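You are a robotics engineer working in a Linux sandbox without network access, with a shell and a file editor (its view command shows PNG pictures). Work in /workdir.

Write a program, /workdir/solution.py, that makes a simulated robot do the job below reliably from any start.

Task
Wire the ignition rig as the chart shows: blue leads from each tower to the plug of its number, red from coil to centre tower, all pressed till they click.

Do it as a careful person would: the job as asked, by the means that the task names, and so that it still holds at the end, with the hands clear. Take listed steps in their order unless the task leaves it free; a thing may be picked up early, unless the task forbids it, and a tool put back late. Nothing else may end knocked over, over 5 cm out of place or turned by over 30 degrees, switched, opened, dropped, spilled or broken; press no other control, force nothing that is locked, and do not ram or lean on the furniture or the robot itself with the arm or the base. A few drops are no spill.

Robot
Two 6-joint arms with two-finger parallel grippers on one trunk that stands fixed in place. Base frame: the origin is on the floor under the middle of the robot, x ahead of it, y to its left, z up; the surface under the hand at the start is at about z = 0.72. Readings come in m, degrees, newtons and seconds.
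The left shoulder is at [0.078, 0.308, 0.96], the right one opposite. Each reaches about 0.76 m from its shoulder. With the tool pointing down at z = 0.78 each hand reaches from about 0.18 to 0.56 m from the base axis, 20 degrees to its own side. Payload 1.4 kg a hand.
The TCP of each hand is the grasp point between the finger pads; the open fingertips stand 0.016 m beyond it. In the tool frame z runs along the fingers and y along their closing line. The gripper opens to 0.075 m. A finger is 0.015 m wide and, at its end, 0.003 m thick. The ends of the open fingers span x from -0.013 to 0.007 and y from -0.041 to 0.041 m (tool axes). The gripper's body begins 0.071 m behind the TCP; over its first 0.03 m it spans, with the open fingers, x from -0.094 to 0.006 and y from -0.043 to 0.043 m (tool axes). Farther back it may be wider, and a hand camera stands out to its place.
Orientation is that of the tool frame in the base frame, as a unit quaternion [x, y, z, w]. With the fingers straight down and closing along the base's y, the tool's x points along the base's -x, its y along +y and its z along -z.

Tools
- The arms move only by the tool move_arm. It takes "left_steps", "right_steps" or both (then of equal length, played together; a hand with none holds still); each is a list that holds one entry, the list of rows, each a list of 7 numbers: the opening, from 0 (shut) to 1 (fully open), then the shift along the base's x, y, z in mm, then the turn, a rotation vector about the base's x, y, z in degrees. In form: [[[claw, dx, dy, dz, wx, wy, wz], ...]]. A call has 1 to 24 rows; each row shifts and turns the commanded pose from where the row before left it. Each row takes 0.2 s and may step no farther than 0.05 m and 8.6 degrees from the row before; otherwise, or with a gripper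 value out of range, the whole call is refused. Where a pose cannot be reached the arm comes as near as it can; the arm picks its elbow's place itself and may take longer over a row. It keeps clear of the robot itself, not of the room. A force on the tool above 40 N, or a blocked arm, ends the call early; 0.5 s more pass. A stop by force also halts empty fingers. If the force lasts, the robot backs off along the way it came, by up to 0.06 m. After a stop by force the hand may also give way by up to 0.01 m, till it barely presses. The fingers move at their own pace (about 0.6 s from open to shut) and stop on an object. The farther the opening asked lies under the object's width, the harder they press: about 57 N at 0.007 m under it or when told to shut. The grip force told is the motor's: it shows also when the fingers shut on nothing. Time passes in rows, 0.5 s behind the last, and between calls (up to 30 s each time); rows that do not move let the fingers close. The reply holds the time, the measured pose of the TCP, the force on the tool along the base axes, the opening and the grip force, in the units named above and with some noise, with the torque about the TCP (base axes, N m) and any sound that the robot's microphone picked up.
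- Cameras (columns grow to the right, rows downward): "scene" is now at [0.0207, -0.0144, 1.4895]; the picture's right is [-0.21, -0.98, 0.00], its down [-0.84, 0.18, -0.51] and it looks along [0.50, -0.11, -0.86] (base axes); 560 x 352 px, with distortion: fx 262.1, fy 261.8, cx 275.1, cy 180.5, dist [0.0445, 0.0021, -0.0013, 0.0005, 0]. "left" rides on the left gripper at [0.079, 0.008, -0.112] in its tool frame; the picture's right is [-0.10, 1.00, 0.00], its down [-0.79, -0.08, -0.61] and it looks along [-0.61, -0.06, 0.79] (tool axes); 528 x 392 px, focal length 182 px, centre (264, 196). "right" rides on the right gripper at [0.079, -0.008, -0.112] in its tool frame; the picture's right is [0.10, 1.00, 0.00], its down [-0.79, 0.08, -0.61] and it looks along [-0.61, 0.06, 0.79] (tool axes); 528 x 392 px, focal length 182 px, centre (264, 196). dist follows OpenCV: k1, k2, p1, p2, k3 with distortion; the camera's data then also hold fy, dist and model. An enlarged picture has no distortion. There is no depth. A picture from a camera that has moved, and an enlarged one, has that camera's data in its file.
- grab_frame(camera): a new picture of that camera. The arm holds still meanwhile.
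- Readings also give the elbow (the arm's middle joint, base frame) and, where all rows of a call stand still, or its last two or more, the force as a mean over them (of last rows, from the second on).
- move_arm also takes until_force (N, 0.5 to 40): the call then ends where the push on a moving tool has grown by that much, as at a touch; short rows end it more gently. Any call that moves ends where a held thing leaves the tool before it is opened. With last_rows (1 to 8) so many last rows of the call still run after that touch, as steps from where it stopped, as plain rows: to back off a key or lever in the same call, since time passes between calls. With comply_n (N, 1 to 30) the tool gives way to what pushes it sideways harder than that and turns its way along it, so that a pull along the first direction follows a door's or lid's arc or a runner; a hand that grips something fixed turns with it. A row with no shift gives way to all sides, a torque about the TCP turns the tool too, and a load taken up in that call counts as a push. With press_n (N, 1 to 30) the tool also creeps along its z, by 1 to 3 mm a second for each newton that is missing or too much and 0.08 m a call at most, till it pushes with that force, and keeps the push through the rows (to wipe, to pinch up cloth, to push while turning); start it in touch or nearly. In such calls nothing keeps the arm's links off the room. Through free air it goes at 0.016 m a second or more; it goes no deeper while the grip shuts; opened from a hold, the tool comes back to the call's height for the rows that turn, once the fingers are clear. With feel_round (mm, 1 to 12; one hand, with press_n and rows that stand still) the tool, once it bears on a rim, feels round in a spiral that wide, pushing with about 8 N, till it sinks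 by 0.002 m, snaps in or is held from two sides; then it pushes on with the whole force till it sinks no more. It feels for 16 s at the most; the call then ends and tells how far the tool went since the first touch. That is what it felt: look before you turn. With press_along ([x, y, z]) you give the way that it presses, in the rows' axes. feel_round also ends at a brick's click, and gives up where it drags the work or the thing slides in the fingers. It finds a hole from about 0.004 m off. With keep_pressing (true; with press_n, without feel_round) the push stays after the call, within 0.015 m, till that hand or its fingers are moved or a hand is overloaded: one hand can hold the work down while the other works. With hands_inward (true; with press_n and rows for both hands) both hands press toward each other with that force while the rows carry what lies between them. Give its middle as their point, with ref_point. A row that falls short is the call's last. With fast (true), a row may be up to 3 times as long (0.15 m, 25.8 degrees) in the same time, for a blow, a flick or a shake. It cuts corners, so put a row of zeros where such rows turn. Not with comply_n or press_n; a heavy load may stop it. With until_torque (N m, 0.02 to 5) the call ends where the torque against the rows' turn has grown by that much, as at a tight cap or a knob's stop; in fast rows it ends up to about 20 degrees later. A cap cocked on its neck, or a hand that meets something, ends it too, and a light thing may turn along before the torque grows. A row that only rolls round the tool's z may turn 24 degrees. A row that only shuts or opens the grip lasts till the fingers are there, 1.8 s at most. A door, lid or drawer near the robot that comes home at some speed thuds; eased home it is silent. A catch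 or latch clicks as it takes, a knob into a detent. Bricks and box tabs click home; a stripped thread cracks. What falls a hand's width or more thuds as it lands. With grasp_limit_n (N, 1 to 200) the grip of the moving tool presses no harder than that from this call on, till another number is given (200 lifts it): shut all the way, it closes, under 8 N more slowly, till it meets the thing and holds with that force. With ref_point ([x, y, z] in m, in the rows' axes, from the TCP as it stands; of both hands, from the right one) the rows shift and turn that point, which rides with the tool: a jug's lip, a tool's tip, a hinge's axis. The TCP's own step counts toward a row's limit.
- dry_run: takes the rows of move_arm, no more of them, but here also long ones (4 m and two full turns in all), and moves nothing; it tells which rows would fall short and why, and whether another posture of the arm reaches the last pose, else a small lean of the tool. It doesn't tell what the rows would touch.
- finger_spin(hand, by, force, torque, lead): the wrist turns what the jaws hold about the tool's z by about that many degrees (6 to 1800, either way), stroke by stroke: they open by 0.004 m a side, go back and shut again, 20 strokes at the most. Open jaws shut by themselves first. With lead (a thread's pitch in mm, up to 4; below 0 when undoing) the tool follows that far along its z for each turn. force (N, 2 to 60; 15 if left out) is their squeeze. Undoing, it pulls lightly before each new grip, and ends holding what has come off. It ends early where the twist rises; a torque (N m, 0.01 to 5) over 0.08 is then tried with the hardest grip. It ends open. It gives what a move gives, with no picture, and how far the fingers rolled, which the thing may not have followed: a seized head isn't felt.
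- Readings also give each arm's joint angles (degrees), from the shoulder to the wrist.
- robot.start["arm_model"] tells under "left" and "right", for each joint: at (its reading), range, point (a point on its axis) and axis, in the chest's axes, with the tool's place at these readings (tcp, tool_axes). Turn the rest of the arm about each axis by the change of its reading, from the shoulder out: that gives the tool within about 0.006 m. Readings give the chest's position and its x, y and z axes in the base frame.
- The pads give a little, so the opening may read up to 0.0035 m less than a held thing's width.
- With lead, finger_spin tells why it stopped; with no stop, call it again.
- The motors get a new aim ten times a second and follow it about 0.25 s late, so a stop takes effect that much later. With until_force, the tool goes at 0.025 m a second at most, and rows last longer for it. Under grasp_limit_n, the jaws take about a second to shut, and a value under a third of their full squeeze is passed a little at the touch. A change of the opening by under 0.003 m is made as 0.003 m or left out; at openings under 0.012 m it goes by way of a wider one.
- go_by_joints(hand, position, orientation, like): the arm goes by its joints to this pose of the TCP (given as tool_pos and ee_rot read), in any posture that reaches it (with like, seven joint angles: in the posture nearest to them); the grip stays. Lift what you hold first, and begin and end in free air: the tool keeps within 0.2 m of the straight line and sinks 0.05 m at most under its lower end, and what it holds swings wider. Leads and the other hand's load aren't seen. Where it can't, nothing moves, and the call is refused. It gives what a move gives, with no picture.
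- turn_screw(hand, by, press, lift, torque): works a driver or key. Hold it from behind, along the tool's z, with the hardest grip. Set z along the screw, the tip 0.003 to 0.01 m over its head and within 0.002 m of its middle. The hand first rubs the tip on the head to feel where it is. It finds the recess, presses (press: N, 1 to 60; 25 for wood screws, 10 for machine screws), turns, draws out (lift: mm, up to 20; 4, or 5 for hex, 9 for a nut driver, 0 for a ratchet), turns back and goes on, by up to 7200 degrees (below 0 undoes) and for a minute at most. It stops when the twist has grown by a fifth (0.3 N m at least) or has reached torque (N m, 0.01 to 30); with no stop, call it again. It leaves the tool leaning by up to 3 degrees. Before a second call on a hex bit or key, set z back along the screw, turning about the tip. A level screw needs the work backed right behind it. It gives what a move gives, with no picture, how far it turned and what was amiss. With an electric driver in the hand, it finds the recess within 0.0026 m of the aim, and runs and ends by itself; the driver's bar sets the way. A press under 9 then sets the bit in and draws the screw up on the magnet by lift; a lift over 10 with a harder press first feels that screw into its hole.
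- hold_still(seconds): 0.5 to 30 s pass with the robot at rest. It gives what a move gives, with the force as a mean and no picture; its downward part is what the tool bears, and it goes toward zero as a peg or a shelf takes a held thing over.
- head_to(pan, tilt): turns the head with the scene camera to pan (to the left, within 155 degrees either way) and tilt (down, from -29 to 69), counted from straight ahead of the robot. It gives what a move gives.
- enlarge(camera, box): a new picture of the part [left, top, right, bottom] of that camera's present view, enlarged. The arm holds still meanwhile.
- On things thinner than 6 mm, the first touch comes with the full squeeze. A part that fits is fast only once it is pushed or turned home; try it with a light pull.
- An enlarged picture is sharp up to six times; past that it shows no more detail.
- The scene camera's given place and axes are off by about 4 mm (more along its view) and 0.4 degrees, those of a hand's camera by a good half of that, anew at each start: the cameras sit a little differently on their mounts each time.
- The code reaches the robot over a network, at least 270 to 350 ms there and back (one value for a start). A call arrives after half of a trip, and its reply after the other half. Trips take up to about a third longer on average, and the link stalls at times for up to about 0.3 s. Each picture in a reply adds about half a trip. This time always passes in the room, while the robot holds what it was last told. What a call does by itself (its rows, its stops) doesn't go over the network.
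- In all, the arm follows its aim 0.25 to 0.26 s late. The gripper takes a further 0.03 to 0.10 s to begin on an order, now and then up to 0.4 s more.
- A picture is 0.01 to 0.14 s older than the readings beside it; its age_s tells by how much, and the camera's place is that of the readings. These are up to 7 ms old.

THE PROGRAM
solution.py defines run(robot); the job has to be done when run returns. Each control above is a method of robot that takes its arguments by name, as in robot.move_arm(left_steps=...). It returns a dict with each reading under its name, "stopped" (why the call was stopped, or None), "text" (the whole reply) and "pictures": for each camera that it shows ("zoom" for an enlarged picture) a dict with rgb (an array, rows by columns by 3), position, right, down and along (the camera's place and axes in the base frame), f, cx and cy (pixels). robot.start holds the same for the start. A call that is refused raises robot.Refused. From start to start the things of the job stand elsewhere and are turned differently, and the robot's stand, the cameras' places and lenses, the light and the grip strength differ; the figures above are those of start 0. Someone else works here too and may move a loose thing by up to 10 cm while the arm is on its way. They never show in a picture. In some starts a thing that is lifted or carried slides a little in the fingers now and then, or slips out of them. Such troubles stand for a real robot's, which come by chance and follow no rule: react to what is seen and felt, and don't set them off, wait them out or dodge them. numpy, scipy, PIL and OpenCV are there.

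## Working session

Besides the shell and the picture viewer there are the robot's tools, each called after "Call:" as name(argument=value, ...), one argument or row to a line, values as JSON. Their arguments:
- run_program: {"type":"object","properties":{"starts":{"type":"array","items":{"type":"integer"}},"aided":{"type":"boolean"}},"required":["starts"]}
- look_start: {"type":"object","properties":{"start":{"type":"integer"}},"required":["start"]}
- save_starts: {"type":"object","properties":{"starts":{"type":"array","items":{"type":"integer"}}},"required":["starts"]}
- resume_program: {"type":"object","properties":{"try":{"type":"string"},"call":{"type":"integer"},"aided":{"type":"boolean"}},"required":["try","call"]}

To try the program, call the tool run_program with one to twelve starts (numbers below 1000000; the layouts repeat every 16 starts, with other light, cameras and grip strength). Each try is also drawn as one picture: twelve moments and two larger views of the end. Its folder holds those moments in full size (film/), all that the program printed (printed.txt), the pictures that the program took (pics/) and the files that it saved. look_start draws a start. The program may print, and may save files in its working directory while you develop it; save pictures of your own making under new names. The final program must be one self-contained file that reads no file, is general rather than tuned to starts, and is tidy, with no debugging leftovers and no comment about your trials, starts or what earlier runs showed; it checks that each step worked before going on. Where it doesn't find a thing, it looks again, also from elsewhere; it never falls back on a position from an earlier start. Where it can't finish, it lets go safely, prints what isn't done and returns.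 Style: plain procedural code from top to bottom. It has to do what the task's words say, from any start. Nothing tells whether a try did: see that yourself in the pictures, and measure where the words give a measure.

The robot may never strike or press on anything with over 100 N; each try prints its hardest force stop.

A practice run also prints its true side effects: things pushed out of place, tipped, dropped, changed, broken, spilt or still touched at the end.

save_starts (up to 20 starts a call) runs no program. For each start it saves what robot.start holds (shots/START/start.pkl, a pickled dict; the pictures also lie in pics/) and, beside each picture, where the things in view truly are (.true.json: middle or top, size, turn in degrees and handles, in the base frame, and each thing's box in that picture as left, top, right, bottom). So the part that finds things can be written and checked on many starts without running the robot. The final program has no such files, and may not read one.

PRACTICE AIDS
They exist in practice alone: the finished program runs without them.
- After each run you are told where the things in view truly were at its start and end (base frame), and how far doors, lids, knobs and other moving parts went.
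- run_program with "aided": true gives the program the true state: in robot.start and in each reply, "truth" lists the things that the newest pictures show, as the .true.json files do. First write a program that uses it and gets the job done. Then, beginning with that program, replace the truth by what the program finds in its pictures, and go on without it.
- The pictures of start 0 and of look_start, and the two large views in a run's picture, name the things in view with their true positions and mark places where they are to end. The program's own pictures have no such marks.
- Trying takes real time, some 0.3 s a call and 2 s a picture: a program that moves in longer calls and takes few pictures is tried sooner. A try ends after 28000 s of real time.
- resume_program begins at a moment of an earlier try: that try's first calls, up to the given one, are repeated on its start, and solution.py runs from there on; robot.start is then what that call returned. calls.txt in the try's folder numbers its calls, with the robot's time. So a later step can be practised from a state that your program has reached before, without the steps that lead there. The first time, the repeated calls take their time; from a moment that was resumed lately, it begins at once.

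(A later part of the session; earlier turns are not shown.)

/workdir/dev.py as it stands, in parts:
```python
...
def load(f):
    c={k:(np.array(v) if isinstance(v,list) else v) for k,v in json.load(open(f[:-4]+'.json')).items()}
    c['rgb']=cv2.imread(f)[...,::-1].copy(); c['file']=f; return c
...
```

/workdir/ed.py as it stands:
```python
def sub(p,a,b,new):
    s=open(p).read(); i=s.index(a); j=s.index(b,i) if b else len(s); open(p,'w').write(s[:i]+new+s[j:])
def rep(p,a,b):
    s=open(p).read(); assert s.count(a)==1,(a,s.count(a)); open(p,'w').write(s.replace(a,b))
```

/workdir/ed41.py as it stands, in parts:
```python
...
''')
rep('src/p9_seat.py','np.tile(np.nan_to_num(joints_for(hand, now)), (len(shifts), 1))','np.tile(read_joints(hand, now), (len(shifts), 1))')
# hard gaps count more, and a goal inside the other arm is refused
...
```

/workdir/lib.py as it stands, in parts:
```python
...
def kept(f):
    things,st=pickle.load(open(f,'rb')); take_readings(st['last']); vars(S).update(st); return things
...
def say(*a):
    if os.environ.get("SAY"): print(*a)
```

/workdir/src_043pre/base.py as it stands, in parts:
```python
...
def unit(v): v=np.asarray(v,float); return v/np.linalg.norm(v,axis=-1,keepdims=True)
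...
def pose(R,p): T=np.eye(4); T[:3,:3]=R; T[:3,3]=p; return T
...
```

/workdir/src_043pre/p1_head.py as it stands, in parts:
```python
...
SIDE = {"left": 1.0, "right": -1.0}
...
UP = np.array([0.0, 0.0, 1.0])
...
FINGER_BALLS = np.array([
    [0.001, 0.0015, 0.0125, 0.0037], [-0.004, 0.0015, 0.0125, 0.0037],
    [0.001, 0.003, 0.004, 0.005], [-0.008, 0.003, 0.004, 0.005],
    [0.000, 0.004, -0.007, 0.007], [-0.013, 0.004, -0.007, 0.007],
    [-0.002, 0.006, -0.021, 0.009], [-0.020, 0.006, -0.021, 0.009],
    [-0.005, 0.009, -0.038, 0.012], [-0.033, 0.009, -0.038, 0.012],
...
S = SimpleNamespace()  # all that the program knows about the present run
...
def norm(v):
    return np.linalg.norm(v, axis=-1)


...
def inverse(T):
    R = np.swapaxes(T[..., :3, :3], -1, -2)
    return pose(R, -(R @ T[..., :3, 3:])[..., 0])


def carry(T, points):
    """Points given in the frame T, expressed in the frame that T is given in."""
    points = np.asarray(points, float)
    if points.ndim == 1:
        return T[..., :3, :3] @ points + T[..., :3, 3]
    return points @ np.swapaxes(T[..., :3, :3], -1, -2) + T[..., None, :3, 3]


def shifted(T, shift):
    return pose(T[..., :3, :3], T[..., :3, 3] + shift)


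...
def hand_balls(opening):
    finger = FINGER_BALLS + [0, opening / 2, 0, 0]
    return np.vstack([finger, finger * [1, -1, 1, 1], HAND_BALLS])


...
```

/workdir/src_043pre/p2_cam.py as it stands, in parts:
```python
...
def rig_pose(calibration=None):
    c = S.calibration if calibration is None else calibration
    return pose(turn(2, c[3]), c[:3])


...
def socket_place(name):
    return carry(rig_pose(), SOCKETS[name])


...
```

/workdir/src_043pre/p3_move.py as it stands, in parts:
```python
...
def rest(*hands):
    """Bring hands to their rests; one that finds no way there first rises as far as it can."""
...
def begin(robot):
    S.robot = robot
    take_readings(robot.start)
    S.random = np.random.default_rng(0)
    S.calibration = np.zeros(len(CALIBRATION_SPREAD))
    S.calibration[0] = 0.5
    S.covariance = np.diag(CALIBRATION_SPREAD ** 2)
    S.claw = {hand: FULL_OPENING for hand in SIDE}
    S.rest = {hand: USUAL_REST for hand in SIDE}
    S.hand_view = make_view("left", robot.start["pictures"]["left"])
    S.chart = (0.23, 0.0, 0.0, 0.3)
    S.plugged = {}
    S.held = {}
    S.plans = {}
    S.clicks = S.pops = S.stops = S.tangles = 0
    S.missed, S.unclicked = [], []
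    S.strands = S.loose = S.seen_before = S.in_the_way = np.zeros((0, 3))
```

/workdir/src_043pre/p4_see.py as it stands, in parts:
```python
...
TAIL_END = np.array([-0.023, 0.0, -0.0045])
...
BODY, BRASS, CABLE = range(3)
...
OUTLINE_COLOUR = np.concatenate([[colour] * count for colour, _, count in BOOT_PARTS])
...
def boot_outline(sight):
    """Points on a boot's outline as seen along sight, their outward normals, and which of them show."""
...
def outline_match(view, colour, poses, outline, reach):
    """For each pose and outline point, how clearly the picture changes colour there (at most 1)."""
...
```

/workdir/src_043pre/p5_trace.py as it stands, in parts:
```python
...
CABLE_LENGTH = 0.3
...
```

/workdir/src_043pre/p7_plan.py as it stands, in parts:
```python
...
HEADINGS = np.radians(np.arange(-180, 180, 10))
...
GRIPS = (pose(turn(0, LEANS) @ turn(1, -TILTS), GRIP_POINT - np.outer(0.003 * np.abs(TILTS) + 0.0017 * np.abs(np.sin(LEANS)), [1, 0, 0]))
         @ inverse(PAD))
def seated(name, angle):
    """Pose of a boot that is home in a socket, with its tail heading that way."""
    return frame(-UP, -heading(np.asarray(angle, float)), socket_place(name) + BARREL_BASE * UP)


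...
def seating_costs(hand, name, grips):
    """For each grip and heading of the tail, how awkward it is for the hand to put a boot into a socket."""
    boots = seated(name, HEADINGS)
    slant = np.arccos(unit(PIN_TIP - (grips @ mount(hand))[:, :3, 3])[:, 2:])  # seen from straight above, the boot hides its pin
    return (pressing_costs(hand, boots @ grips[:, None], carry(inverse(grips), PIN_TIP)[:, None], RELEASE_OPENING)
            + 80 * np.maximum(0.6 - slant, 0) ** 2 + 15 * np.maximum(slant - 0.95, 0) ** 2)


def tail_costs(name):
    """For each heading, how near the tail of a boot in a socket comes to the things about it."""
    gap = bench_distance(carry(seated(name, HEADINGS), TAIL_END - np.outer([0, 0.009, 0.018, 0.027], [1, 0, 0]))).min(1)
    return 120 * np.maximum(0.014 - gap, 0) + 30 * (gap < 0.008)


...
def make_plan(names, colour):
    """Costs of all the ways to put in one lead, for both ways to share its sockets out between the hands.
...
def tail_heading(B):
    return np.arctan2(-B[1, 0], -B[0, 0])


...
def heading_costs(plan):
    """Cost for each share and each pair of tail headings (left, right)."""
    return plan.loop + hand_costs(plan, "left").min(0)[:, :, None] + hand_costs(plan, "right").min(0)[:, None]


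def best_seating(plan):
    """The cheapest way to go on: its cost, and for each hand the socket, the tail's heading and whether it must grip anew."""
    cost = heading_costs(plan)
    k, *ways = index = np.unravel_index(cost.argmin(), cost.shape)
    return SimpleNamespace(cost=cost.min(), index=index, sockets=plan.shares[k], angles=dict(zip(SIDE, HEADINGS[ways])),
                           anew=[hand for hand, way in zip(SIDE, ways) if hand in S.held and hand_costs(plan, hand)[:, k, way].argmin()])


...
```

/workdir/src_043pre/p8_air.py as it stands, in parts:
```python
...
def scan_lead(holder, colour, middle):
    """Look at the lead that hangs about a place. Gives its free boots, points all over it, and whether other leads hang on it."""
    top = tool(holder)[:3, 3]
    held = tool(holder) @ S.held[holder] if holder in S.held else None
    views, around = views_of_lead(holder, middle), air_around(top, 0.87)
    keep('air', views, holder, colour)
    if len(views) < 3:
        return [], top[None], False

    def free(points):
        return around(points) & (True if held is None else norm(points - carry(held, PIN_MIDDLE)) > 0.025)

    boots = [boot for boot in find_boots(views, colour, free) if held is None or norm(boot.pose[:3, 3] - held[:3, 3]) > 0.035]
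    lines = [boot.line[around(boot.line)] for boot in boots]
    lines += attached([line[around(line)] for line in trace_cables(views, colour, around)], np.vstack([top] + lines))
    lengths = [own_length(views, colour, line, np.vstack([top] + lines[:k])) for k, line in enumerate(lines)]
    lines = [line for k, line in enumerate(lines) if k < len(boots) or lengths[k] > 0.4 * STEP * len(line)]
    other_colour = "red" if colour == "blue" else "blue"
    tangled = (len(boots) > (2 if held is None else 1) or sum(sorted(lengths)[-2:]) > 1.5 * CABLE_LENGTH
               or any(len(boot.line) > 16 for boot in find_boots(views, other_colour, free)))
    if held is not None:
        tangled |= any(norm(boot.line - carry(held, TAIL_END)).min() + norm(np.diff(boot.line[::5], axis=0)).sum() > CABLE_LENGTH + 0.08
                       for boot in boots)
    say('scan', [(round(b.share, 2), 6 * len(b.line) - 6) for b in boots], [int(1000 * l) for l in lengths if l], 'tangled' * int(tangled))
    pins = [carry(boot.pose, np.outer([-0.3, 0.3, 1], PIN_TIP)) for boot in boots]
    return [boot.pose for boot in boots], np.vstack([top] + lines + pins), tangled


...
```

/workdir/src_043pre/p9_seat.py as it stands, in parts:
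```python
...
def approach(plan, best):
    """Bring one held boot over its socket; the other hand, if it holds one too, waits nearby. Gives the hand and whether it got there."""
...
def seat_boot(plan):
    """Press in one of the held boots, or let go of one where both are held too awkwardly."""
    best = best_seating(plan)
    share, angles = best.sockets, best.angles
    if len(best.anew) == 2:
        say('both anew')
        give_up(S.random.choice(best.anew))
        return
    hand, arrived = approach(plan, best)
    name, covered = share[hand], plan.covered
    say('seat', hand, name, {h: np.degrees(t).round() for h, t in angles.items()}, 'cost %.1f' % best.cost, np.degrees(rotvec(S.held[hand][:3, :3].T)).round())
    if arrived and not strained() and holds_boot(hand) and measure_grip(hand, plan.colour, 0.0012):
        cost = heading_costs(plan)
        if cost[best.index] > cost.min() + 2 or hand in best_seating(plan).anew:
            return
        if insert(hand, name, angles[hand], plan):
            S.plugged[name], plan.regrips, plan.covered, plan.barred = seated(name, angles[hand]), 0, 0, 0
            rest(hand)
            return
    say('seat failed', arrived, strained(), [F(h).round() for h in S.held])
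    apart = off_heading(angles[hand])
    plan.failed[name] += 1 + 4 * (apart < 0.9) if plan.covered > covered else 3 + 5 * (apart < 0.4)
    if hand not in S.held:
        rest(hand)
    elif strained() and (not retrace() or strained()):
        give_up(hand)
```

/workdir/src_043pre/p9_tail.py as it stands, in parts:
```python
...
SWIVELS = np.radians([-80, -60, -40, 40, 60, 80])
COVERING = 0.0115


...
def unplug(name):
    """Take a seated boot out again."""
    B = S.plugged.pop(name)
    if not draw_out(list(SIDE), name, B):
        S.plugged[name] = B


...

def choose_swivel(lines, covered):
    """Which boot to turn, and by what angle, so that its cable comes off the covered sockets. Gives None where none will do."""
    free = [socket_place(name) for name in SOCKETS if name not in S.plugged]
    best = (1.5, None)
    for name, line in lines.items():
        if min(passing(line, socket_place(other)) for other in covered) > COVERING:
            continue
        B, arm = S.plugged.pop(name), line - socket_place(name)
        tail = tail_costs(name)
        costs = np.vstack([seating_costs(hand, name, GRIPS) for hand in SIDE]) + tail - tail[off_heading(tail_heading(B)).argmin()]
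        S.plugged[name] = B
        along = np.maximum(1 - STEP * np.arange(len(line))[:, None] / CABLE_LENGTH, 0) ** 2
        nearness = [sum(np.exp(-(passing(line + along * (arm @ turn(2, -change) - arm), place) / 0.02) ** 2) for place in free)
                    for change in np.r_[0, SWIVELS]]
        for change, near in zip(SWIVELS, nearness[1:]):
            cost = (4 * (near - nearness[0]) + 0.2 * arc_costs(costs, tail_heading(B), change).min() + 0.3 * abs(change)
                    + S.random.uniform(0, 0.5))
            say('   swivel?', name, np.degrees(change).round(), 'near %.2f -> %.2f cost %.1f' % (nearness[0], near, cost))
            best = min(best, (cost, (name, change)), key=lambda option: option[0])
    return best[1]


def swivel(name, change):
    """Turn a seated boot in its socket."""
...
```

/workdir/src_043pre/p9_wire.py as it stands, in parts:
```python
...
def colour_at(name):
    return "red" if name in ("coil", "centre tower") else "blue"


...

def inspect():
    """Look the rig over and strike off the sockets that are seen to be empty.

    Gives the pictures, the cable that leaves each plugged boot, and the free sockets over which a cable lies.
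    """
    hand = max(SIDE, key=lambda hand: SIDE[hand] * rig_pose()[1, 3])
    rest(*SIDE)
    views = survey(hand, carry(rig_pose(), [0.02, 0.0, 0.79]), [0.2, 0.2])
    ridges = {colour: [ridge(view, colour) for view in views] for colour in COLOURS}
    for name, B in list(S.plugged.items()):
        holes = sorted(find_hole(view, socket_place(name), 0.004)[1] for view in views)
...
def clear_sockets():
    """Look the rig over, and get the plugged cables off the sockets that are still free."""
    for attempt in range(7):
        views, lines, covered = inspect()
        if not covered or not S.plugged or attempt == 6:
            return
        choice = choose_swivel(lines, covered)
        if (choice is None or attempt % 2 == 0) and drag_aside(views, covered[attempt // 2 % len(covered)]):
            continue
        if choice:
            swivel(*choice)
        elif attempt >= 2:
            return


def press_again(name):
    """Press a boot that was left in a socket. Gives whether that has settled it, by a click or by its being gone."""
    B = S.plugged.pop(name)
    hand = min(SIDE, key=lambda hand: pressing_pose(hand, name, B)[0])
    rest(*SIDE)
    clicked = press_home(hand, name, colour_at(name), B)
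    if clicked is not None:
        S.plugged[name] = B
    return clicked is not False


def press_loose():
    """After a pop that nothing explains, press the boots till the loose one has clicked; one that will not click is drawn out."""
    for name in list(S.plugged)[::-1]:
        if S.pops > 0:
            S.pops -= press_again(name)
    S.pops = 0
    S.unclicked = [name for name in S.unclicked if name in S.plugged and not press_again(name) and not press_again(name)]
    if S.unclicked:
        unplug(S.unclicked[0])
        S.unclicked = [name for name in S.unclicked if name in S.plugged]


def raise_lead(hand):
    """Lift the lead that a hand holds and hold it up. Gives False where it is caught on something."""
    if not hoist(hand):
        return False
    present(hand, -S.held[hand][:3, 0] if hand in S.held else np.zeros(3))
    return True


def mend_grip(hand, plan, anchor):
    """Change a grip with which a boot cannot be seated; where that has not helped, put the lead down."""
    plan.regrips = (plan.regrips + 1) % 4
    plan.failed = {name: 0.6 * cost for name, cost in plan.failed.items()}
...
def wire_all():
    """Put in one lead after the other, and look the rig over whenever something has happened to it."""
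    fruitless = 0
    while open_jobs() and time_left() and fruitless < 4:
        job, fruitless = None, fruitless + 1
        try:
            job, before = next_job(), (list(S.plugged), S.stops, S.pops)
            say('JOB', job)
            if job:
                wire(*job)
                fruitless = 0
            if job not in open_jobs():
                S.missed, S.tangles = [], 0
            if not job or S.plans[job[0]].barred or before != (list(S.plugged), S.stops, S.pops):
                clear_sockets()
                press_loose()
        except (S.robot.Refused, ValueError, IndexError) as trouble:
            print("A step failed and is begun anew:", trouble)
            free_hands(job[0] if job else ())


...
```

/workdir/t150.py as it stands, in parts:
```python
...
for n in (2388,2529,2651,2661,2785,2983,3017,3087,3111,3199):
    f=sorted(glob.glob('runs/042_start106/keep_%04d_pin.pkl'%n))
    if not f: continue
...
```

```bash
cd /workdir; cat > t154.py <<'E'
from lib import *
rows=pickle.load(open('t153.pkl','rb'))
print(len(rows),np.mean([r['ok'] for r in rows]))
FB=hand_balls(0.01)[:2*len(FINGER_BALLS)]
def feats(r):
    B=shifted(r['B'],0.009*UP); T=B@inverse(r['held'])
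    c=carry(T,FB[:,:3]); rad=FB[:,3]
    tail=carry(B,TAIL_END+np.outer([0.01,0,-0.01],[1,0,0])); c=np.vstack([c,tail,carry(B,np.array([[0,0,0.005]]))]); rad=np.r_[rad,0.005,0.0045,0.003,0.0085]
    st=r['strands']
    if not len(r['plugged']): return 0,0,1,0
    ends=np.array([carry(P,TAIL_END) for P in r['plugged'].values()])
    tails=np.array([carry(P,TAIL_END+[0.008,0,0]) for P in r['plugged'].values()])
    st=np.vstack([st,ends,tails])
    s=norm(st[:,None]-ends).min(1)
    hd=norm(st[:,None,:2]-c[:,:2])-rad-0.003
    dz=st[:,None,2]-c[:,2]
    inside=np.clip(1-hd/0.005,0,1)
    pen=np.clip(dz+rad+0.003,0,0.03)*inside
    pen=pen.max(1)
    return pen.max(),(pen*np.exp(-s/0.04)).max(),s[pen.argmax()],(pen*np.exp(-s/0.08)).max()
X=np.array([feats(r) for r in rows]); ok=np.array([r['ok'] for r in rows]); lands=np.array([r['lands'] for r in rows]); cov=np.array([r['cov'] for r in rows])
for j,edges in ((0,[0,1e-4,0.005,0.01,0.02,0.029,1]),(1,[0,1e-4,0.002,0.004,0.007,0.012,0.02,1]),(3,[0,1e-4,0.002,0.004,0.007,0.012,0.02,1])):
    print('feature',j)
    for a,b in zip(edges,edges[1:]):
        m=(X[:,j]>=a)&(X[:,j]<b)
        if m.any(): print('  %.4f-%.4f n=%d ok=%.2f cov=%.2f otherfail=%.2f lands=%.1f'%(a,b,m.sum(),ok[m].mean(),cov[m].mean(),(~ok&~cov)[m].mean(),lands[m&ok].mean() if (m&ok).any() else 0))
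for r,x in zip(rows,X):
    if not r['ok'] and not r['cov']: print(r['d'],r['n'],r['name'],r['lands'],np.round(x,3),r['zs'])
E
python3 t154.py
```

```text
487 0.7433264887063655
feature 0
  0.0000-0.0001 n=372 ok=0.82 cov=0.07 otherfail=0.12 lands=1.6
  0.0001-0.0050 n=19 ok=0.58 cov=0.42 otherfail=0.00 lands=1.9
  0.0050-0.0100 n=21 ok=0.43 cov=0.52 otherfail=0.05 lands=1.7
  0.0100-0.0200 n=26 ok=0.46 cov=0.38 otherfail=0.15 lands=1.4
  0.0200-0.0290 n=10 ok=0.60 cov=0.00 otherfail=0.40 lands=1.0
  0.0290-1.0000 n=39 ok=0.51 cov=0.33 otherfail=0.15 lands=2.0
feature 1
  0.0000-0.0001 n=372 ok=0.82 cov=0.07 otherfail=0.12 lands=1.6
  0.0001-0.0020 n=24 ok=0.62 cov=0.38 otherfail=0.00 lands=1.5
  0.0020-0.0040 n=13 ok=0.77 cov=0.15 otherfail=0.08 lands=1.6
  0.0040-0.0070 n=28 ok=0.57 cov=0.39 otherfail=0.04 lands=1.6
  0.0070-0.0120 n=27 ok=0.30 cov=0.52 otherfail=0.19 lands=2.2
  0.0120-0.0200 n=12 ok=0.75 cov=0.17 otherfail=0.08 lands=1.9
  0.0200-1.0000 n=11 ok=0.00 cov=0.36 otherfail=0.64 lands=0.0
feature 3
  0.0000-0.0001 n=372 ok=0.82 cov=0.07 otherfail=0.12 lands=1.6
  0.0001-0.0020 n=16 ok=0.62 cov=0.38 otherfail=0.00 lands=1.6
  0.0020-0.0040 n=9 ok=0.56 cov=0.44 otherfail=0.00 lands=2.2
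  0.0040-0.0070 n=14 ok=0.43 cov=0.50 otherfail=0.07 lands=1.0
  0.0070-0.0120 n=32 ok=0.53 cov=0.34 otherfail=0.12 lands=1.6
  0.0120-0.0200 n=25 ok=0.56 cov=0.32 otherfail=0.12 lands=1.8
  0.0200-1.0000 n=19 ok=0.32 cov=0.32 otherfail=0.37 lands=2.3
040_start84 540 coil 6 [0. 0. 0. 0.] [-3.2, -6.3, -7.1, -6.1, -6.8, -20.5]
040_start84 661 coil 6 [0. 0. 0. 0.] [-6.6, -6.5, -9.7, -11.3, -6.7, -10.9]
040_start84 716 coil 6 [0. 0. 0. 0.] [-6.1, -6.1, -6.6, -5.0, -6.2, -6.4]
040_start85 1422 coil 6 [0. 0. 0. 0.] [-5.6, -4.8, -8.2, -5.1, -9.9, -28.0]
040_start86 1124 centre tower 6 [0. 0. 0. 0.] [-5.2, -5.4, -8.2, -9.8, -7.2, -7.7]
040_start87 1299 centre tower 6 [0. 0. 0. 0.] [-4.9, -3.5, -3.4, -8.7, -5.5, -7.4]
040_start87 1662 tower 3 6 [0.022 0.006 0.059 0.011] [-1.6, -1.8, -3.7, -3.8, -3.5, -17.0]
040_start87 1740 plug 3 6 [0. 0. 0. 0.] [0.3, 1.0, -1.6, -5.0, -1.8, -3.1]
040_start87 2041 tower 4 6 [0. 0. 0. 0.] [-7.5, -6.2, -5.4, -7.3, -5.8, -5.2]
040_start89 1004 coil 6 [0. 0. 0. 0.] [-6.2, -8.3, -2.4, -14.1, -10.3, -2.6]
040_start89 1581 plug 6 6 [0. 0. 0. 0.] [-5.7, -2.5, -5.7, -8.3, -4.1, -6.8]
040_start89 2128 plug 4 6 [0. 0. 0. 0.] [2.3, -0.4, -1.7, -0.0, -0.4, -8.3]
040_start90 856 tower 5 6 [0. 0. 0. 0.] [-6.1, -4.4, -1.4, -5.6, -5.9, -6.1]
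040_start90 907 tower 5 6 [0. 0. 0. 0.] [-3.7, -5.6, -5.8, -8.5, -5.7, -4.9]
040_start90 1018 plug 5 6 [0. 0. 0. 0.] [-2.3, -6.7, -7.5, -0.0, -0.5, -0.6]
040_start90 1209 tower 5 6 [0. 0. 0. 0.] [-7.1, -0.6, -1.7, -2.5, -6.9, -3.6]
040_start90 1867 centre tower 6 [0. 0. 0. 0.] [-3.6, -5.9, -6.1, -7.1, -6.5, -6.5]
040_start90 2101 plug 3 6 [0. 0. 0. 0.] [-2.9, -0.3, -4.3, -7.2, -6.1, -8.3]
040_start91 1091 plug 6 6 [0.01  0.002 0.058 0.005] [-6.0, -4.2, -0.5, 1.2, 0.2, -3.9]
040_start91 1574 tower 3 4 [0.017 0.017 0.    0.017] [3.5, 1.8, 0.5, -1.9]
040_start91 1964 tower 3 6 [0. 0. 0. 0.] [-7.2, -3.9, -12.2, -5.4, -7.4, -11.7]
040_start92 1007 plug 6 6 [0. 0. 0. 0.] [-3.8, -5.2, -5.9, -5.3, -5.4, -5.7]
040_start93 312 tower 2 6 [0. 0. 0. 0.] [-8.1, -12.1, -38.3, -48.9, -23.0, -57.6]
040_start93 1602 plug 4 6 [0. 0. 0. 0.] [-4.2, -1.0, -1.9, -3.1, -1.9, -1.5]
040_start94 388 tower 2 6 [0. 0. 0. 0.] [-4.7, -6.0, -8.8, -7.7, -6.4, -7.4]
040_start94 856 tower 5 6 [0. 0. 0. 0.] [-4.7, -7.5, -10.0, -10.8, -11.4, -10.6]
040_start95 761 plug 6 6 [0. 0. 0. 0.] [-3.2, -3.5, -5.5, -6.0, -5.5, -5.6]
042_start100 655 tower 5 0 [0. 0. 0. 0.] []
042_start100 671 plug 5 6 [0. 0. 0. 0.] [-4.8, -5.3, -5.4, -9.5, -1.2, -9.6]
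042_start100 971 plug 6 3 [0. 0. 0. 0.] [-1.6, 0.6, 1.9]
042_start102 251 tower 1 4 [0. 0. 1. 0.] [-4.8, -6.0, -6.6, -18.0]
042_start102 544 plug 1 6 [0. 0. 1. 0.] [1.1, 2.0, -6.5, -0.4, 1.9, 1.7]
042_start103 855 tower 6 6 [0. 0. 0. 0.] [-3.1, -4.0, -5.3, -4.9, -5.2, -6.1]
042_start103 985 tower 6 0 [0. 0. 0. 0.] []
042_start103 999 tower 6 0 [0. 0. 0. 0.] []
042_start103 2286 plug 4 0 [0. 0. 0. 0.] []
042_start105 1273 tower 6 0 [0.027 0.009 0.045 0.015] []
042_start106 1547 tower 6 0 [0.03  0.011 0.046 0.017] []
042_start106 1561 tower 6 0 [0. 0. 0. 0.] []
042_start106 1980 tower 3 0 [0. 0. 0. 0.] []
042_start106 2352 tower 4 4 [0.03  0.022 0.012 0.026] [-3.8, -1.6, -1.6, -4.6]
042_start106 2479 tower 4 0 [0.03  0.022 0.012 0.026] []
042_start106 2520 tower 4 6 [0.03  0.022 0.012 0.026] [0.8, 0.5, -3.2, -2.8, -2.9, -3.3]
042_start106 2642 tower 4 4 [0.03  0.022 0.012 0.026] [4.1, 4.3, 3.9, 0.2]
042_start106 2738 tower 4 0 [0.03  0.023 0.012 0.026] []
042_start106 2970 tower 4 6 [0.016 0.009 0.022 0.012] [0.5, -0.2, 2.6, 1.7, 2.0, 4.0]
042_start106 3078 tower 4 6 [0.016 0.008 0.03  0.011] [0.7, 0.8, -1.3, -1.1, 1.0, -0.4]
042_start106 3126 tower 4 0 [0.022 0.022 0.    0.022] []
042_start106 3172 tower 4 6 [0.016 0.009 0.022 0.012] [-1.6, -2.7, 1.0, -2.3, 0.1, 0.3]
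042_start107 143 tower 1 6 [0. 0. 1. 0.] [-0.0, -0.3, -1.3, -2.6, -0.4, -2.7]
042_start107 226 plug 1 6 [0. 0. 0. 0.] [-6.6, -5.8, -0.4, 0.6, -0.3, 0.5]
042_start107 431 plug 2 6 [0. 0. 0. 0.] [-4.8, -5.7, -3.2, -8.9, -1.0, -7.5]
042_start107 488 plug 2 6 [0. 0. 0. 0.] [-5.3, -0.6, -1.4, -7.7, -3.6, -4.5]
042_start96 1709 tower 3 0 [0.028 0.024 0.009 0.026] []
042_start97 583 tower 2 6 [0. 0. 0. 0.] [-4.4, -4.8, -5.6, -4.3, -5.9, -6.0]
042_start99 330 tower 2 6 [0. 0. 0. 0.] [-6.0, -6.3, -4.7, -4.7, -3.0, -7.0]
042_start99 567 tower 5 6 [0. 0. 0. 0.] [-1.9, -1.9, -2.4, -5.2, -0.8, -1.2]
042_start99 1009 plug 6 0 [0. 0. 0. 0.] []
```

```bash
cd /workdir; grep -n "seating_costs\|S.strands" src/p*.py | cut -c1-150; ls runs/042_start106/ck_* | tr '\n' ' ' | sed 's/runs\/042_start106\///g'; ls runs/042_start106/keep_*rig* | tr '\n' ' '| sed 's/runs\/042_start106\///g'; cat t123.py; grep -n "def mock" -A60 t120.py | head -90
```

```text
src/p3_move.py:147:    if not len(S.strands):
src/p3_move.py:150:    return (cKDTree(S.strands).query(centres, distance_upper_bound=0.12)[0].clip(max=1) - radii).min(-1)
src/p3_move.py:286:    S.strands = S.loose = S.seen_before = S.in_the_way = np.zeros((0, 3))
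src/p6_pick.py:94:    return len(S.strands) > 0 and np.mean(cKDTree(S.strands).query(line)[0] < 0.006) > 0.5
src/p6_pick.py:133:            + 99 * (norm(line[:, None] - S.strands) < 0.009).any(1))
src/p6_pick.py:186:    seen = {colour: unexplained_cable(view, colour, S.strands) for colour in COLOURS}
src/p6_pick.py:188:    S.seen_before = np.vstack([unexplained_cable(view, colour, S.strands[:0])[0] for colour in COLOURS])
src/p7_plan.py:47:def seating_costs(hand, name, grips):
src/p7_plan.py:99:    plan.seating = {hand: np.array([seating_costs(hand, share[hand], GRIPS) for share in plan.shares]) for hand in SIDE}
src/p7_plan.py:123:            costs[0, k] = plan.failed[name] + seating_costs(hand, name, inverse(S.held[hand])[None])[0]
src/p8_air.py:393:        places, doubtful = unexplained_cable(view, colour, np.vstack([S.strands, held_lead]))
src/p8_air.py:511:        apart = (to_rig(np.vstack([S.loose, S.strands]))[:, :2] - to_rig(middle)[:, None, :2]) / [0.15, 0.05]
src/p9_tail.py:18:        costs[hand] = arc_costs(seating_costs(hand, name, GRIPS), tail_heading(B), change) + S.random.uniform(0, 0.7, len(GRIPS))
src/p9_tail.py:92:        costs = np.vstack([seating_costs(hand, name, GRIPS) for hand in SIDE]) + tail - tail[off_heading(tail_heading(B)).argmin()]
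src/p9_wire.py:44:    S.strands = np.vstack([np.zeros((0, 3)), *lines.values()])
ck_0073.pkl ck_0115.pkl ck_0147.pkl ck_0182.pkl ck_0219.pkl ck_0249.pkl ck_0289.pkl ck_0338.pkl ck_0358.pkl ck_0391.pkl ck_0432.pkl ck_0482.pkl ck_0531.pkl ck_0588.pkl ck_0639.pkl ck_0669.pkl ck_0698.pkl ck_0720.pkl ck_0748.pkl ck_0778.pkl ck_0814.pkl ck_0864.pkl ck_0893.pkl ck_0929.pkl ck_0994.pkl ck_1050.pkl ck_1083.pkl ck_1119.pkl ck_1150.pkl ck_1192.pkl ck_1235.pkl ck_1239.pkl ck_1241.pkl ck_1285.pkl ck_1331.pkl ck_1397.pkl ck_1416.pkl ck_1476.pkl ck_1508.pkl ck_1545.pkl ck_1560.pkl ck_1576.pkl ck_1613.pkl ck_1652.pkl ck_1687.pkl ck_1715.pkl ck_1756.pkl ck_1787.pkl ck_1792.pkl ck_1838.pkl ck_1878.pkl ck_1881.pkl ck_1912.pkl ck_1934.pkl ck_1952.pkl ck_1979.pkl ck_1992.pkl ck_2040.pkl ck_2098.pkl ck_2133.pkl ck_2175.pkl ck_2194.pkl ck_2230.pkl ck_2262.pkl ck_2301.pkl ck_2330.pkl ck_2351.pkl ck_2418.pkl ck_2455.pkl ck_2478.pkl ck_2519.pkl ck_2581.pkl ck_2621.pkl ck_2641.pkl ck_2706.pkl ck_2737.pkl ck_2754.pkl ck_2774.pkl ck_2802.pkl ck_2826.pkl ck_2855.pkl ck_2898.pkl ck_2937.pkl ck_2969.pkl ck_3025.pkl ck_3056.pkl ck_3076.pkl ck_3125.pkl ck_3138.pkl ck_3171.pkl ck_3227.pkl keep_0400_rig.pkl keep_0873_rig.pkl keep_1128_rig.pkl keep_1425_rig.pkl keep_1450_rig.pkl keep_1696_rig.pkl keep_2016_rig.pkl keep_2040_rig.pkl keep_2239_rig.pkl keep_2826_rig.pkl from t120 import *
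import traceback
os.environ['SAY']='1'
for a in sys.argv[1:]:
    r,s,n=a.split(':')
    near=lambda tag:min(glob.glob(f'runs/{r}_start{s}/keep_*_{tag}.pkl'),key=lambda f:abs(int(f.split('keep_')[1][:4])-int(n)))
    pv=[v for v in kept(near('pick'))[0] if v.camera=='scene'][0]
    views=kept(near('pick'))[0]; mock(); S.scene=pv; S.hand_view=make_view('left',dict(json.load(open('start0/pics/000_left.json')),rgb=cv2.imread('start0/pics/000_left.png')))
    lib.survey=lambda *a: views; lib.look=lambda *a: pv if a[0]=='scene' else views[0]
    print('==',a,list(S.plugged))
    t=time.time()
    try:
        job=next_job(); print(job,round(time.time()-t,1))
        h=cable_holder(); print(h, raise_lead(h), round(time.time()-t,1))
        print(len(views_of_lead(h,tool(h)[:3,3]-0.08*UP)),round(time.time()-t,1))
        print(lies_in_the_way(job[0],np.zeros((0,3))+tool(h)[:3,3]))
        make_plan(*job)
        lay_down(h); print(round(time.time()-t,1))
    except Exception: traceback.print_exc()
5:def mock():
6-    def call(name,**a):
7-        last=dict(S.last); last['stopped']=None
8-        for h in SIDE:
9-            if h+'_steps' in a:
10-                T=read_pose(h).copy()
11-                for r in a[h+'_steps'][0]:
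12-                    T=pose(rotation(np.radians(r[4:]))@T[:3,:3],T[:3,3]+np.array(r[1:4])/1000)
13-                    last[h+'_opening']=max(r[0]*FULL_OPENING,0.0046)
14-                last[h+'_tool_pos']=T[:3,3]; last[h+'_ee_rot']=Rotation.from_matrix(T[:3,:3]).as_quat()
15-        take_readings(last); return last
16-    lib.call=call
17-    for k,v in dict(plans={},unclicked=[],seen_before=np.zeros((0,3))).items():
18-        if not hasattr(S,k): setattr(S,k,v)
19-if __name__=='__main__':
20-  ims=[];lab=[]
21-  for a in sys.argv[1:]:
22-    r,s,n=a.split(':')
23-    f=min(glob.glob(f'runs/{r}_start{s}/keep_*_rig.pkl'),key=lambda f:abs(int(f.split('keep_')[1][:4])-int(n)))
24-    views,lines=kept(f); mock()
25-    lib.survey=lambda *a: views; lib.look=lambda *a: views[0]
26-    t=time.time(); views,lines,covered=inspect(); print(a,covered,round(time.time()-t,1))
27-    got={}
28-    lib.keep=lambda tag,*th: got.__setitem__(tag,th)
29-    for name in covered[:1]:
30-        t=time.time(); print(' ->',drag_aside(views,name),round(time.time()-t,1))
31-        if 'drag' in got:
32-            _,found,T=got['drag']
33-            for v in views[:3]:
34-                im=draw_lines(v,[l for c,l in found]); 
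35-                for p in (project(v,carry(T,FINGERTIPS)) if T is not None else []): cv2.circle(im,tuple(p.astype(int)),2,(0,255,0),-1)
36-                c=project(v,socket_place(name)).astype(int); im=cv2.getRectSubPix(im,(200,200),(float(c[0]),float(c[1])))
37-                ims.append((255*(cv2.resize(im,(330,330),interpolation=cv2.INTER_CUBIC)/255.)**0.7).astype(np.uint8)); lab.append(a+name)
38-  sheet(ims,3,labels=lab)
```

```bash
cd /workdir; cat > e043.py <<'E'
from ed import *
rep('src/p7_plan.py','''def tail_costs(name):''','''def placing_costs(hand, name, grips):
    """The seating costs, and how hard the fingers would come down on the tails of other boots and the stiff cable next to them."""
    roots = np.vstack([np.zeros((0, 4))] + [np.c_[root, np.exp(-norm(root - root[1]) / 0.04)]
                                            for other, root in S.roots.items() if other in S.plugged])
    roots = roots[norm(roots[:, :3] - socket_place(name)) < 0.08].astype(np.float32)
    balls = hand_balls(0.01)[np.flatnonzero(np.tile(FINGER_BALLS[:, 2] > -0.03, 2))].astype(np.float32)
    centres = carry(shifted(seated(name, HEADINGS), 0.009 * UP) @ grips[:, None], balls[:, :3]).astype(np.float32)
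    apart, reach = roots[:, :3] - centres[..., None, :], balls[:, 3:] + 0.003
    sunk = np.clip(apart[..., 2] + reach, 0, 0.03) * np.clip(1 - (np.hypot(apart[..., 0], apart[..., 1]) - reach) / 0.005, 0, 1)
    return seating_costs(hand, name, grips) + 220 * (sunk * roots[:, 3]).max((-1, -2), initial=0)


def tail_costs(name):''')
rep('src/p7_plan.py','np.array([seating_costs(hand, share[hand], GRIPS)','np.array([placing_costs(hand, share[hand], GRIPS)')
rep('src/p7_plan.py','plan.failed[name] + seating_costs(','plan.failed[name] + placing_costs(')
rep('src/p3_move.py','''    S.plugged = {}
    S.held = {}
    S.plans = {}
''','''    S.plugged, S.roots, S.proud = {}, {}, {}
    S.held, S.plans = {}, {}
''')
rep('src/p9_wire.py','''def inspect():
    """Look the rig over and strike off the sockets that are seen to be empty.
''','''def standing_proud(views, name):
    """How much better the pictures fit a boot that stands some millimetres out of its socket than one that is home."""
    B = S.plugged[name]
    shifts = 0.001 * np.array([[[x, y, z] for x in (-1, 0, 1) for y in (-1, 0, 1)] for z in (-2, 0, 4, 6, 8, 10)])
    poses = shifted(seated(name, tail_heading(B) + np.radians([-10, -5, 0, 5, 10]))[:, None], shifts[:, None])
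    score = 0
    for view in views:
        points, normals, shown = boot_outline(unit(B[:3, 3] - view.T[:3, 3]) @ B[:3, :3])
        shown = shown & (OUTLINE_COLOUR == BODY)
        match = outline_match(view, colour_at(name), poses.reshape(-1, 4, 4), (points, normals, shown), 0.0012).sum(1)
        score = score + match.reshape(poses.shape[:3]).max(2) / (shown.sum() * len(views))
    return score[2:].max() - score[:2].max()


def inspect():
    """Look the rig over, strike off the sockets that are seen to be empty, and note the boots that seem to stand proud.
''')
rep('src/p9_wire.py','''    S.strands = np.vstack([np.zeros((0, 3)), *lines.values()])
''','''    S.strands = np.vstack([np.zeros((0, 3)), *lines.values()])
    S.roots = {name: np.vstack([carry(B, TAIL_END + [[0.008, 0, 0], [0, 0, 0]]), lines[name][1:12]]) for name, B in S.plugged.items()}
    S.proud = {name: standing_proud(views, name) for name in S.plugged}
    say('   proud', {name: round(p, 2) for name, p in S.proud.items() if p > 0})
''')
E
python3 e043.py; cat > t155.py <<'E'
from lib import *
def roots(lines): return {name: np.vstack([carry(B, TAIL_END + [[0.008, 0, 0], [0, 0, 0]]), lines[name][1:12]]) for name, B in S.plugged.items()}
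np.set_printoptions(precision=1,linewidth=250)
views,lines=kept('runs/042_start106/keep_2239_rig.pkl'); S.plans={}; S.held={}
print(np.degrees(np.arctan2(rig_pose()[1,0],rig_pose()[0,0])))
print('      ',np.degrees(HEADINGS))
for R in ({},roots(lines)):
    S.roots=R; t=time.time()
    plan=make_plan(('tower 4','plug 4'),'blue'); print(time.time()-t)
    for h in SIDE:
        for k in (0,1):
            if plan.shares[k][h]=='tower 4': print(h,plan.seating[h][k].min(0).clip(max=20))
    c=heading_costs(plan); print('tot',c[1].min(0).clip(max=20)); print('tot',c[0].min(1).clip(max=20))
    b=best_seating(plan); print(b.cost,b.sockets,{h:np.degrees(a) for h,a in b.angles.items()})
print({n:round(standing_proud(views,n),3) for n in S.plugged})
views,lines=kept('runs/042_start100/keep_2659_rig.pkl');print({n:round(standing_proud(views,n),3) for n in S.plugged})
E
python3 t155.py
```

```text
-0.8359662518334496
       [-180. -170. -160. -150. -140. -130. -120. -110. -100.  -90.  -80.  -70.  -60.  -50.  -40.  -30.  -20.  -10.    0.   10.   20.   30.   40.   50.   60.   70.   80.   90.  100.  110.  120.  130.  140.  150.  160.  170.]
0.3493161201477051
left [20.  20.   1.7  0.5  0.4  0.3  0.4  0.5  0.5  0.4  0.5  0.5  1.1  1.   0.6  0.6  1.3  1.9  2.4  3.3 20.  20.  20.  20.  20.  20.  20.  20.  20.  20.  20.  20.  20.  20.  20.  20. ]
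right [20.  20.  20.  20.  20.  20.  20.   3.8  0.9  0.4  0.2  0.2  0.3  0.3  0.3  0.3  0.4  0.4  0.8  0.7  0.3  0.2  0.2  0.9  1.1  0.8  0.2  0.1  0.2  0.9  1.3  1.5  2.  11.2 20.  20. ]
tot [20.  20.  20.  20.  20.  20.  20.   4.7  1.5  0.9  0.6  0.5  0.5  0.5  0.4  0.4  0.5  0.5  1.2 20.  20.  20.  20.  20.   2.1 20.  20.  20.  20.  20.   2.2 20.  20.  20.  20.  20. ]
tot [20.  20.   4.   3.   3.1  3.5  3.4  3.   2.8  2.6  2.4  2.4  3.   2.8  2.4  2.3  3.1  3.7  4.4 20.  20.  20.  20.  20.  20.  20.  20.  20.  20.  20.  20.  20.  20.  20.  20.  20. ]
0.4265152234390397 {'left': 'plug 4', 'right': 'tower 4'} {'left': np.float64(-50.0), 'right': np.float64(-40.0)}
0.5561528205871582
left [20.  20.   1.7  0.5  1.   1.9  2.4  2.7  2.8  2.8  2.9  3.2  3.8  3.3  3.   2.7  3.5  4.2  4.7  5.9 20.  20.  20.  20.  20.  20.  20.  20.  20.  20.  20.  20.  20.  20.  20.  20. ]
right [20.  20.  20.  20.  20.  20.  20.   6.4  3.6  3.   2.8  2.8  2.8  2.7  2.8  2.4  2.6  2.8  2.6  2.5  2.4  3.3  5.   5.7  6.2  6.1  5.5  5.4  5.6  6.2  5.   4.   2.8 11.2 20.  20. ]
tot [20.  20.  20.  20.  20.  20.  20.   7.3  4.2  3.5  3.1  3.1  3.   2.9  2.9  2.6  2.7  2.9  2.9 20.  20.  20.  20.  20.   7.2 20.  20.  20.  20.  20.   5.9 20.  20.  20.  20.  20. ]
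tot [20.  20.   4.   3.   3.7  5.1  5.4  5.3  5.1  4.9  4.9  5.2  5.7  5.1  4.7  4.5  5.2  5.9  6.7 20.  20.  20.  20.  20.  20.  20.  20.  20.  20.  20.  20.  20.  20.  20.  20.  20. ]
2.570601616017337 {'left': 'plug 4', 'right': 'tower 4'} {'left': np.float64(-50.0), 'right': np.float64(-29.999999999999996)}
{'tower 1': np.float64(-0.086), 'plug 1': np.float64(-0.038), 'centre tower': np.float64(-0.12), 'coil': np.float64(-0.166), 'plug 2': np.float64(-0.065), 'tower 2': np.float64(-0.129), 'plug 5': np.float64(-0.144), 'plug 6': np.float64(-0.059), 'tower 6': np.float64(-0.102), 'tower 5': np.float64(-0.166), 'tower 3': np.float64(-0.133), 'plug 3': np.float64(-0.13)}
{'tower 1': np.float64(-0.066), 'plug 1': np.float64(0.209), 'plug 2': np.float64(-0.164), 'tower 2': np.float64(-0.075), 'plug 5': np.float64(-0.111), 'tower 5': np.float64(-0.025), 'tower 6': np.float64(-0.131), 'plug 6': np.float64(-0.081), 'centre tower': np.float64(-0.152), 'coil': np.float64(-0.067), 'tower 3': np.float64(-0.054), 'tower 4': np.float64(-0.061), 'plug 4': np.float64(-0.067)}
```

```bash
cd /workdir; cat > e043b.py <<'E'
from ed import *
rep('src/p7_plan.py','+ 220 * (sunk','+ 250 * (sunk')
# wide clearing
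rep('src/p9_tail.py','''COVERING = 0.0115
''','''COVERING = 0.0115  # a cable that passes a socket so narrowly lies over it
CROWDING = 0.045  # and one within this distance may be in the fingers' way
''')
rep('src/p9_tail.py','''def choose_swivel(lines, covered):
    """Which boot to turn, and by what angle, so that its cable comes off the covered sockets. Gives None where none will do."""
''','''def choose_swivel(lines, covered, margin):
    """Which boot to turn, and by what angle, so that its cable keeps a margin from the covered sockets. Gives None where none will do."""
''')
rep('src/p9_tail.py','for other in covered) > COVERING:','for other in covered) > margin:')
rep('src/p9_tail.py','''place) / 0.02) ** 2) for place in free)
                    for change in np.r_[0, SWIVELS]]''','''place) / max(margin, 0.02)) ** 2)
                        for place in free) for change in np.r_[0, SWIVELS]]''')
rep('src/p9_wire.py','choose_swivel(lines, covered)','choose_swivel(lines, covered, COVERING)')
rep('src/p9_wire.py','''def press_again(name):''','''def make_room(plan):
    """Where a lead could not be put in although no cable lies over its sockets, turn the cables near the worse one farther away."""
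    name = max(plan.names, key=lambda name: (name not in S.plugged, plan.failed[name].sum()))
    for _ in range(2):
        _, lines, covered = inspect()
        others = {other: line for other, line in lines.items() if other not in plan.names}
        choice = None if name in covered else choose_swivel(others, [name], CROWDING)
        say('ROOM', name, choice)
        if choice is None:
            return
        swivel(*choice)
        plan.failed[name] *= 0.6


def press_again(name):''')
sub('src/p9_wire.py','''    if clicked is not None:
        S.plugged[name] = B
    return clicked is not False
''','''def raise_lead(hand):''','''    if clicked is not None:
        S.plugged[name] = B
    if clicked is not False:
        S.unclicked = [other for other in S.unclicked if other != name]
        S.pops -= 1
    return clicked is not False


def press_loose():
    """Press the boots that seem to stand proud and, after a pop that nothing explains, the others till one has clicked.

    A boot that is surely loose and will not click is drawn out.
    """
    for name in [name for name in S.plugged if S.proud.get(name, 0) > 0.02]:
        if not press_again(name) and S.proud[name] > 0.06 and not press_again(name) and S.proud[name] > 0.15:
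            S.unclicked.append(name)
    for name in list(S.plugged)[::-1]:
        if S.pops > 0:
            press_again(name)
    for name in 2 * S.unclicked:
        if name in S.unclicked and name in S.plugged:
            press_again(name)
    for name in [name for name in S.plugged if name in S.unclicked][:1]:
        unplug(name)
    S.pops, S.unclicked = 0, [name for name in S.plugged if name in S.unclicked]


''')
rep('src/p9_wire.py','''            if not job or S.plans[job[0]].barred or before != (list(S.plugged), S.stops, S.pops):
''','''            if job and S.plans[job[0]].barred >= 3:
                make_room(S.plans[job[0]])
            if not job or S.plans[job[0]].barred or before != (list(S.plugged), S.stops, S.pops):
''')
rep('src/p9_seat.py','''    hand, arrived = approach(plan, best)
    name, covered = share[hand], plan.covered
''','''    hand, arrived = approach(plan, best)
    name, covered, barred = share[hand], plan.covered, plan.barred
''')
rep('src/p9_seat.py','''            rest(hand)
            return
    say('seat failed\'''','''            rest(hand)
            return
        plan.barred = max(plan.barred, barred + 0.6)
    say('seat failed\'''')
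rep('src/p8_air.py','''    tangled = (len(boots) > (2 if held is None else 1) or sum(sorted(lengths)[-2:]) > 1.5 * CABLE_LENGTH
''','''    tangled = (len(boots) > (2 if held is None else 1) or sum(lengths) > 1.5 * CABLE_LENGTH
               or any(norm(boot.pose[:3, 3] - top) > CABLE_LENGTH + (0.01 if held is None else 0.07) for boot in boots)
''')
E
cat ed.py; python3 e043b.py; sed -n '/^def clear_sockets/,/^def raise_lead/p;/^def wire_all/,/^def set_up/p' src/p9_wire.py
```

```text
def sub(p,a,b,new):
    s=open(p).read(); i=s.index(a); j=s.index(b,i) if b else len(s); open(p,'w').write(s[:i]+new+s[j:])
def rep(p,a,b):
    s=open(p).read(); assert s.count(a)==1,(a,s.count(a)); open(p,'w').write(s.replace(a,b))
def clear_sockets():
    """Look the rig over, and get the plugged cables off the sockets that are still free."""
    for attempt in range(7):
        views, lines, covered = inspect()
        if not covered or not S.plugged or attempt == 6:
            return
        choice = choose_swivel(lines, covered, COVERING)
        if (choice is None or attempt % 2 == 0) and drag_aside(views, covered[attempt // 2 % len(covered)]):
            continue
        if choice:
            swivel(*choice)
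        elif attempt >= 2:
            return


def make_room(plan):
    """Where a lead could not be put in although no cable lies over its sockets, turn the cables near the worse one farther away."""
    name = max(plan.names, key=lambda name: (name not in S.plugged, plan.failed[name].sum()))
    for _ in range(2):
        _, lines, covered = inspect()
        others = {other: line for other, line in lines.items() if other not in plan.names}
        choice = None if name in covered else choose_swivel(others, [name], CROWDING)
        say('ROOM', name, choice)
        if choice is None:
            return
        swivel(*choice)
        plan.failed[name] *= 0.6


def press_again(name):
    """Press a boot that was left in a socket. Gives whether that has settled it, by a click or by its being gone."""
    B = S.plugged.pop(name)
    hand = min(SIDE, key=lambda hand: pressing_pose(hand, name, B)[0])
    rest(*SIDE)
    clicked = press_home(hand, name, colour_at(name), B)
    if clicked is not None:
        S.plugged[name] = B
    if clicked is not False:
        S.unclicked = [other for other in S.unclicked if other != name]
        S.pops -= 1
    return clicked is not False


def press_loose():
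    """Press the boots that seem to stand proud and, after a pop that nothing explains, the others till one has clicked.

    A boot that is surely loose and will not click is drawn out.
    """
    for name in [name for name in S.plugged if S.proud.get(name, 0) > 0.02]:
        if not press_again(name) and S.proud[name] > 0.06 and not press_again(name) and S.proud[name] > 0.15:
            S.unclicked.append(name)
    for name in list(S.plugged)[::-1]:
        if S.pops > 0:
            press_again(name)
    for name in 2 * S.unclicked:
        if name in S.unclicked and name in S.plugged:
            press_again(name)
    for name in [name for name in S.plugged if name in S.unclicked][:1]:
        unplug(name)
    S.pops, S.unclicked = 0, [name for name in S.plugged if name in S.unclicked]


def raise_lead(hand):
def wire_all():
    """Put in one lead after the other, and look the rig over whenever something has happened to it."""
    fruitless = 0
    while open_jobs() and time_left() and fruitless < 4:
        job, fruitless = None, fruitless + 1
        try:
            job, before = next_job(), (list(S.plugged), S.stops, S.pops)
            say('JOB', job)
            if job:
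                wire(*job)
                fruitless = 0
            if job not in open_jobs():
                S.missed, S.tangles = [], 0
            if job and S.plans[job[0]].barred >= 3:
                make_room(S.plans[job[0]])
            if not job or S.plans[job[0]].barred or before != (list(S.plugged), S.stops, S.pops):
                clear_sockets()
                press_loose()
        except (S.robot.Refused, ValueError, IndexError) as trouble:
            print("A step failed and is begun anew:", trouble)
            free_hands(job[0] if job else ())


def set_up():
```

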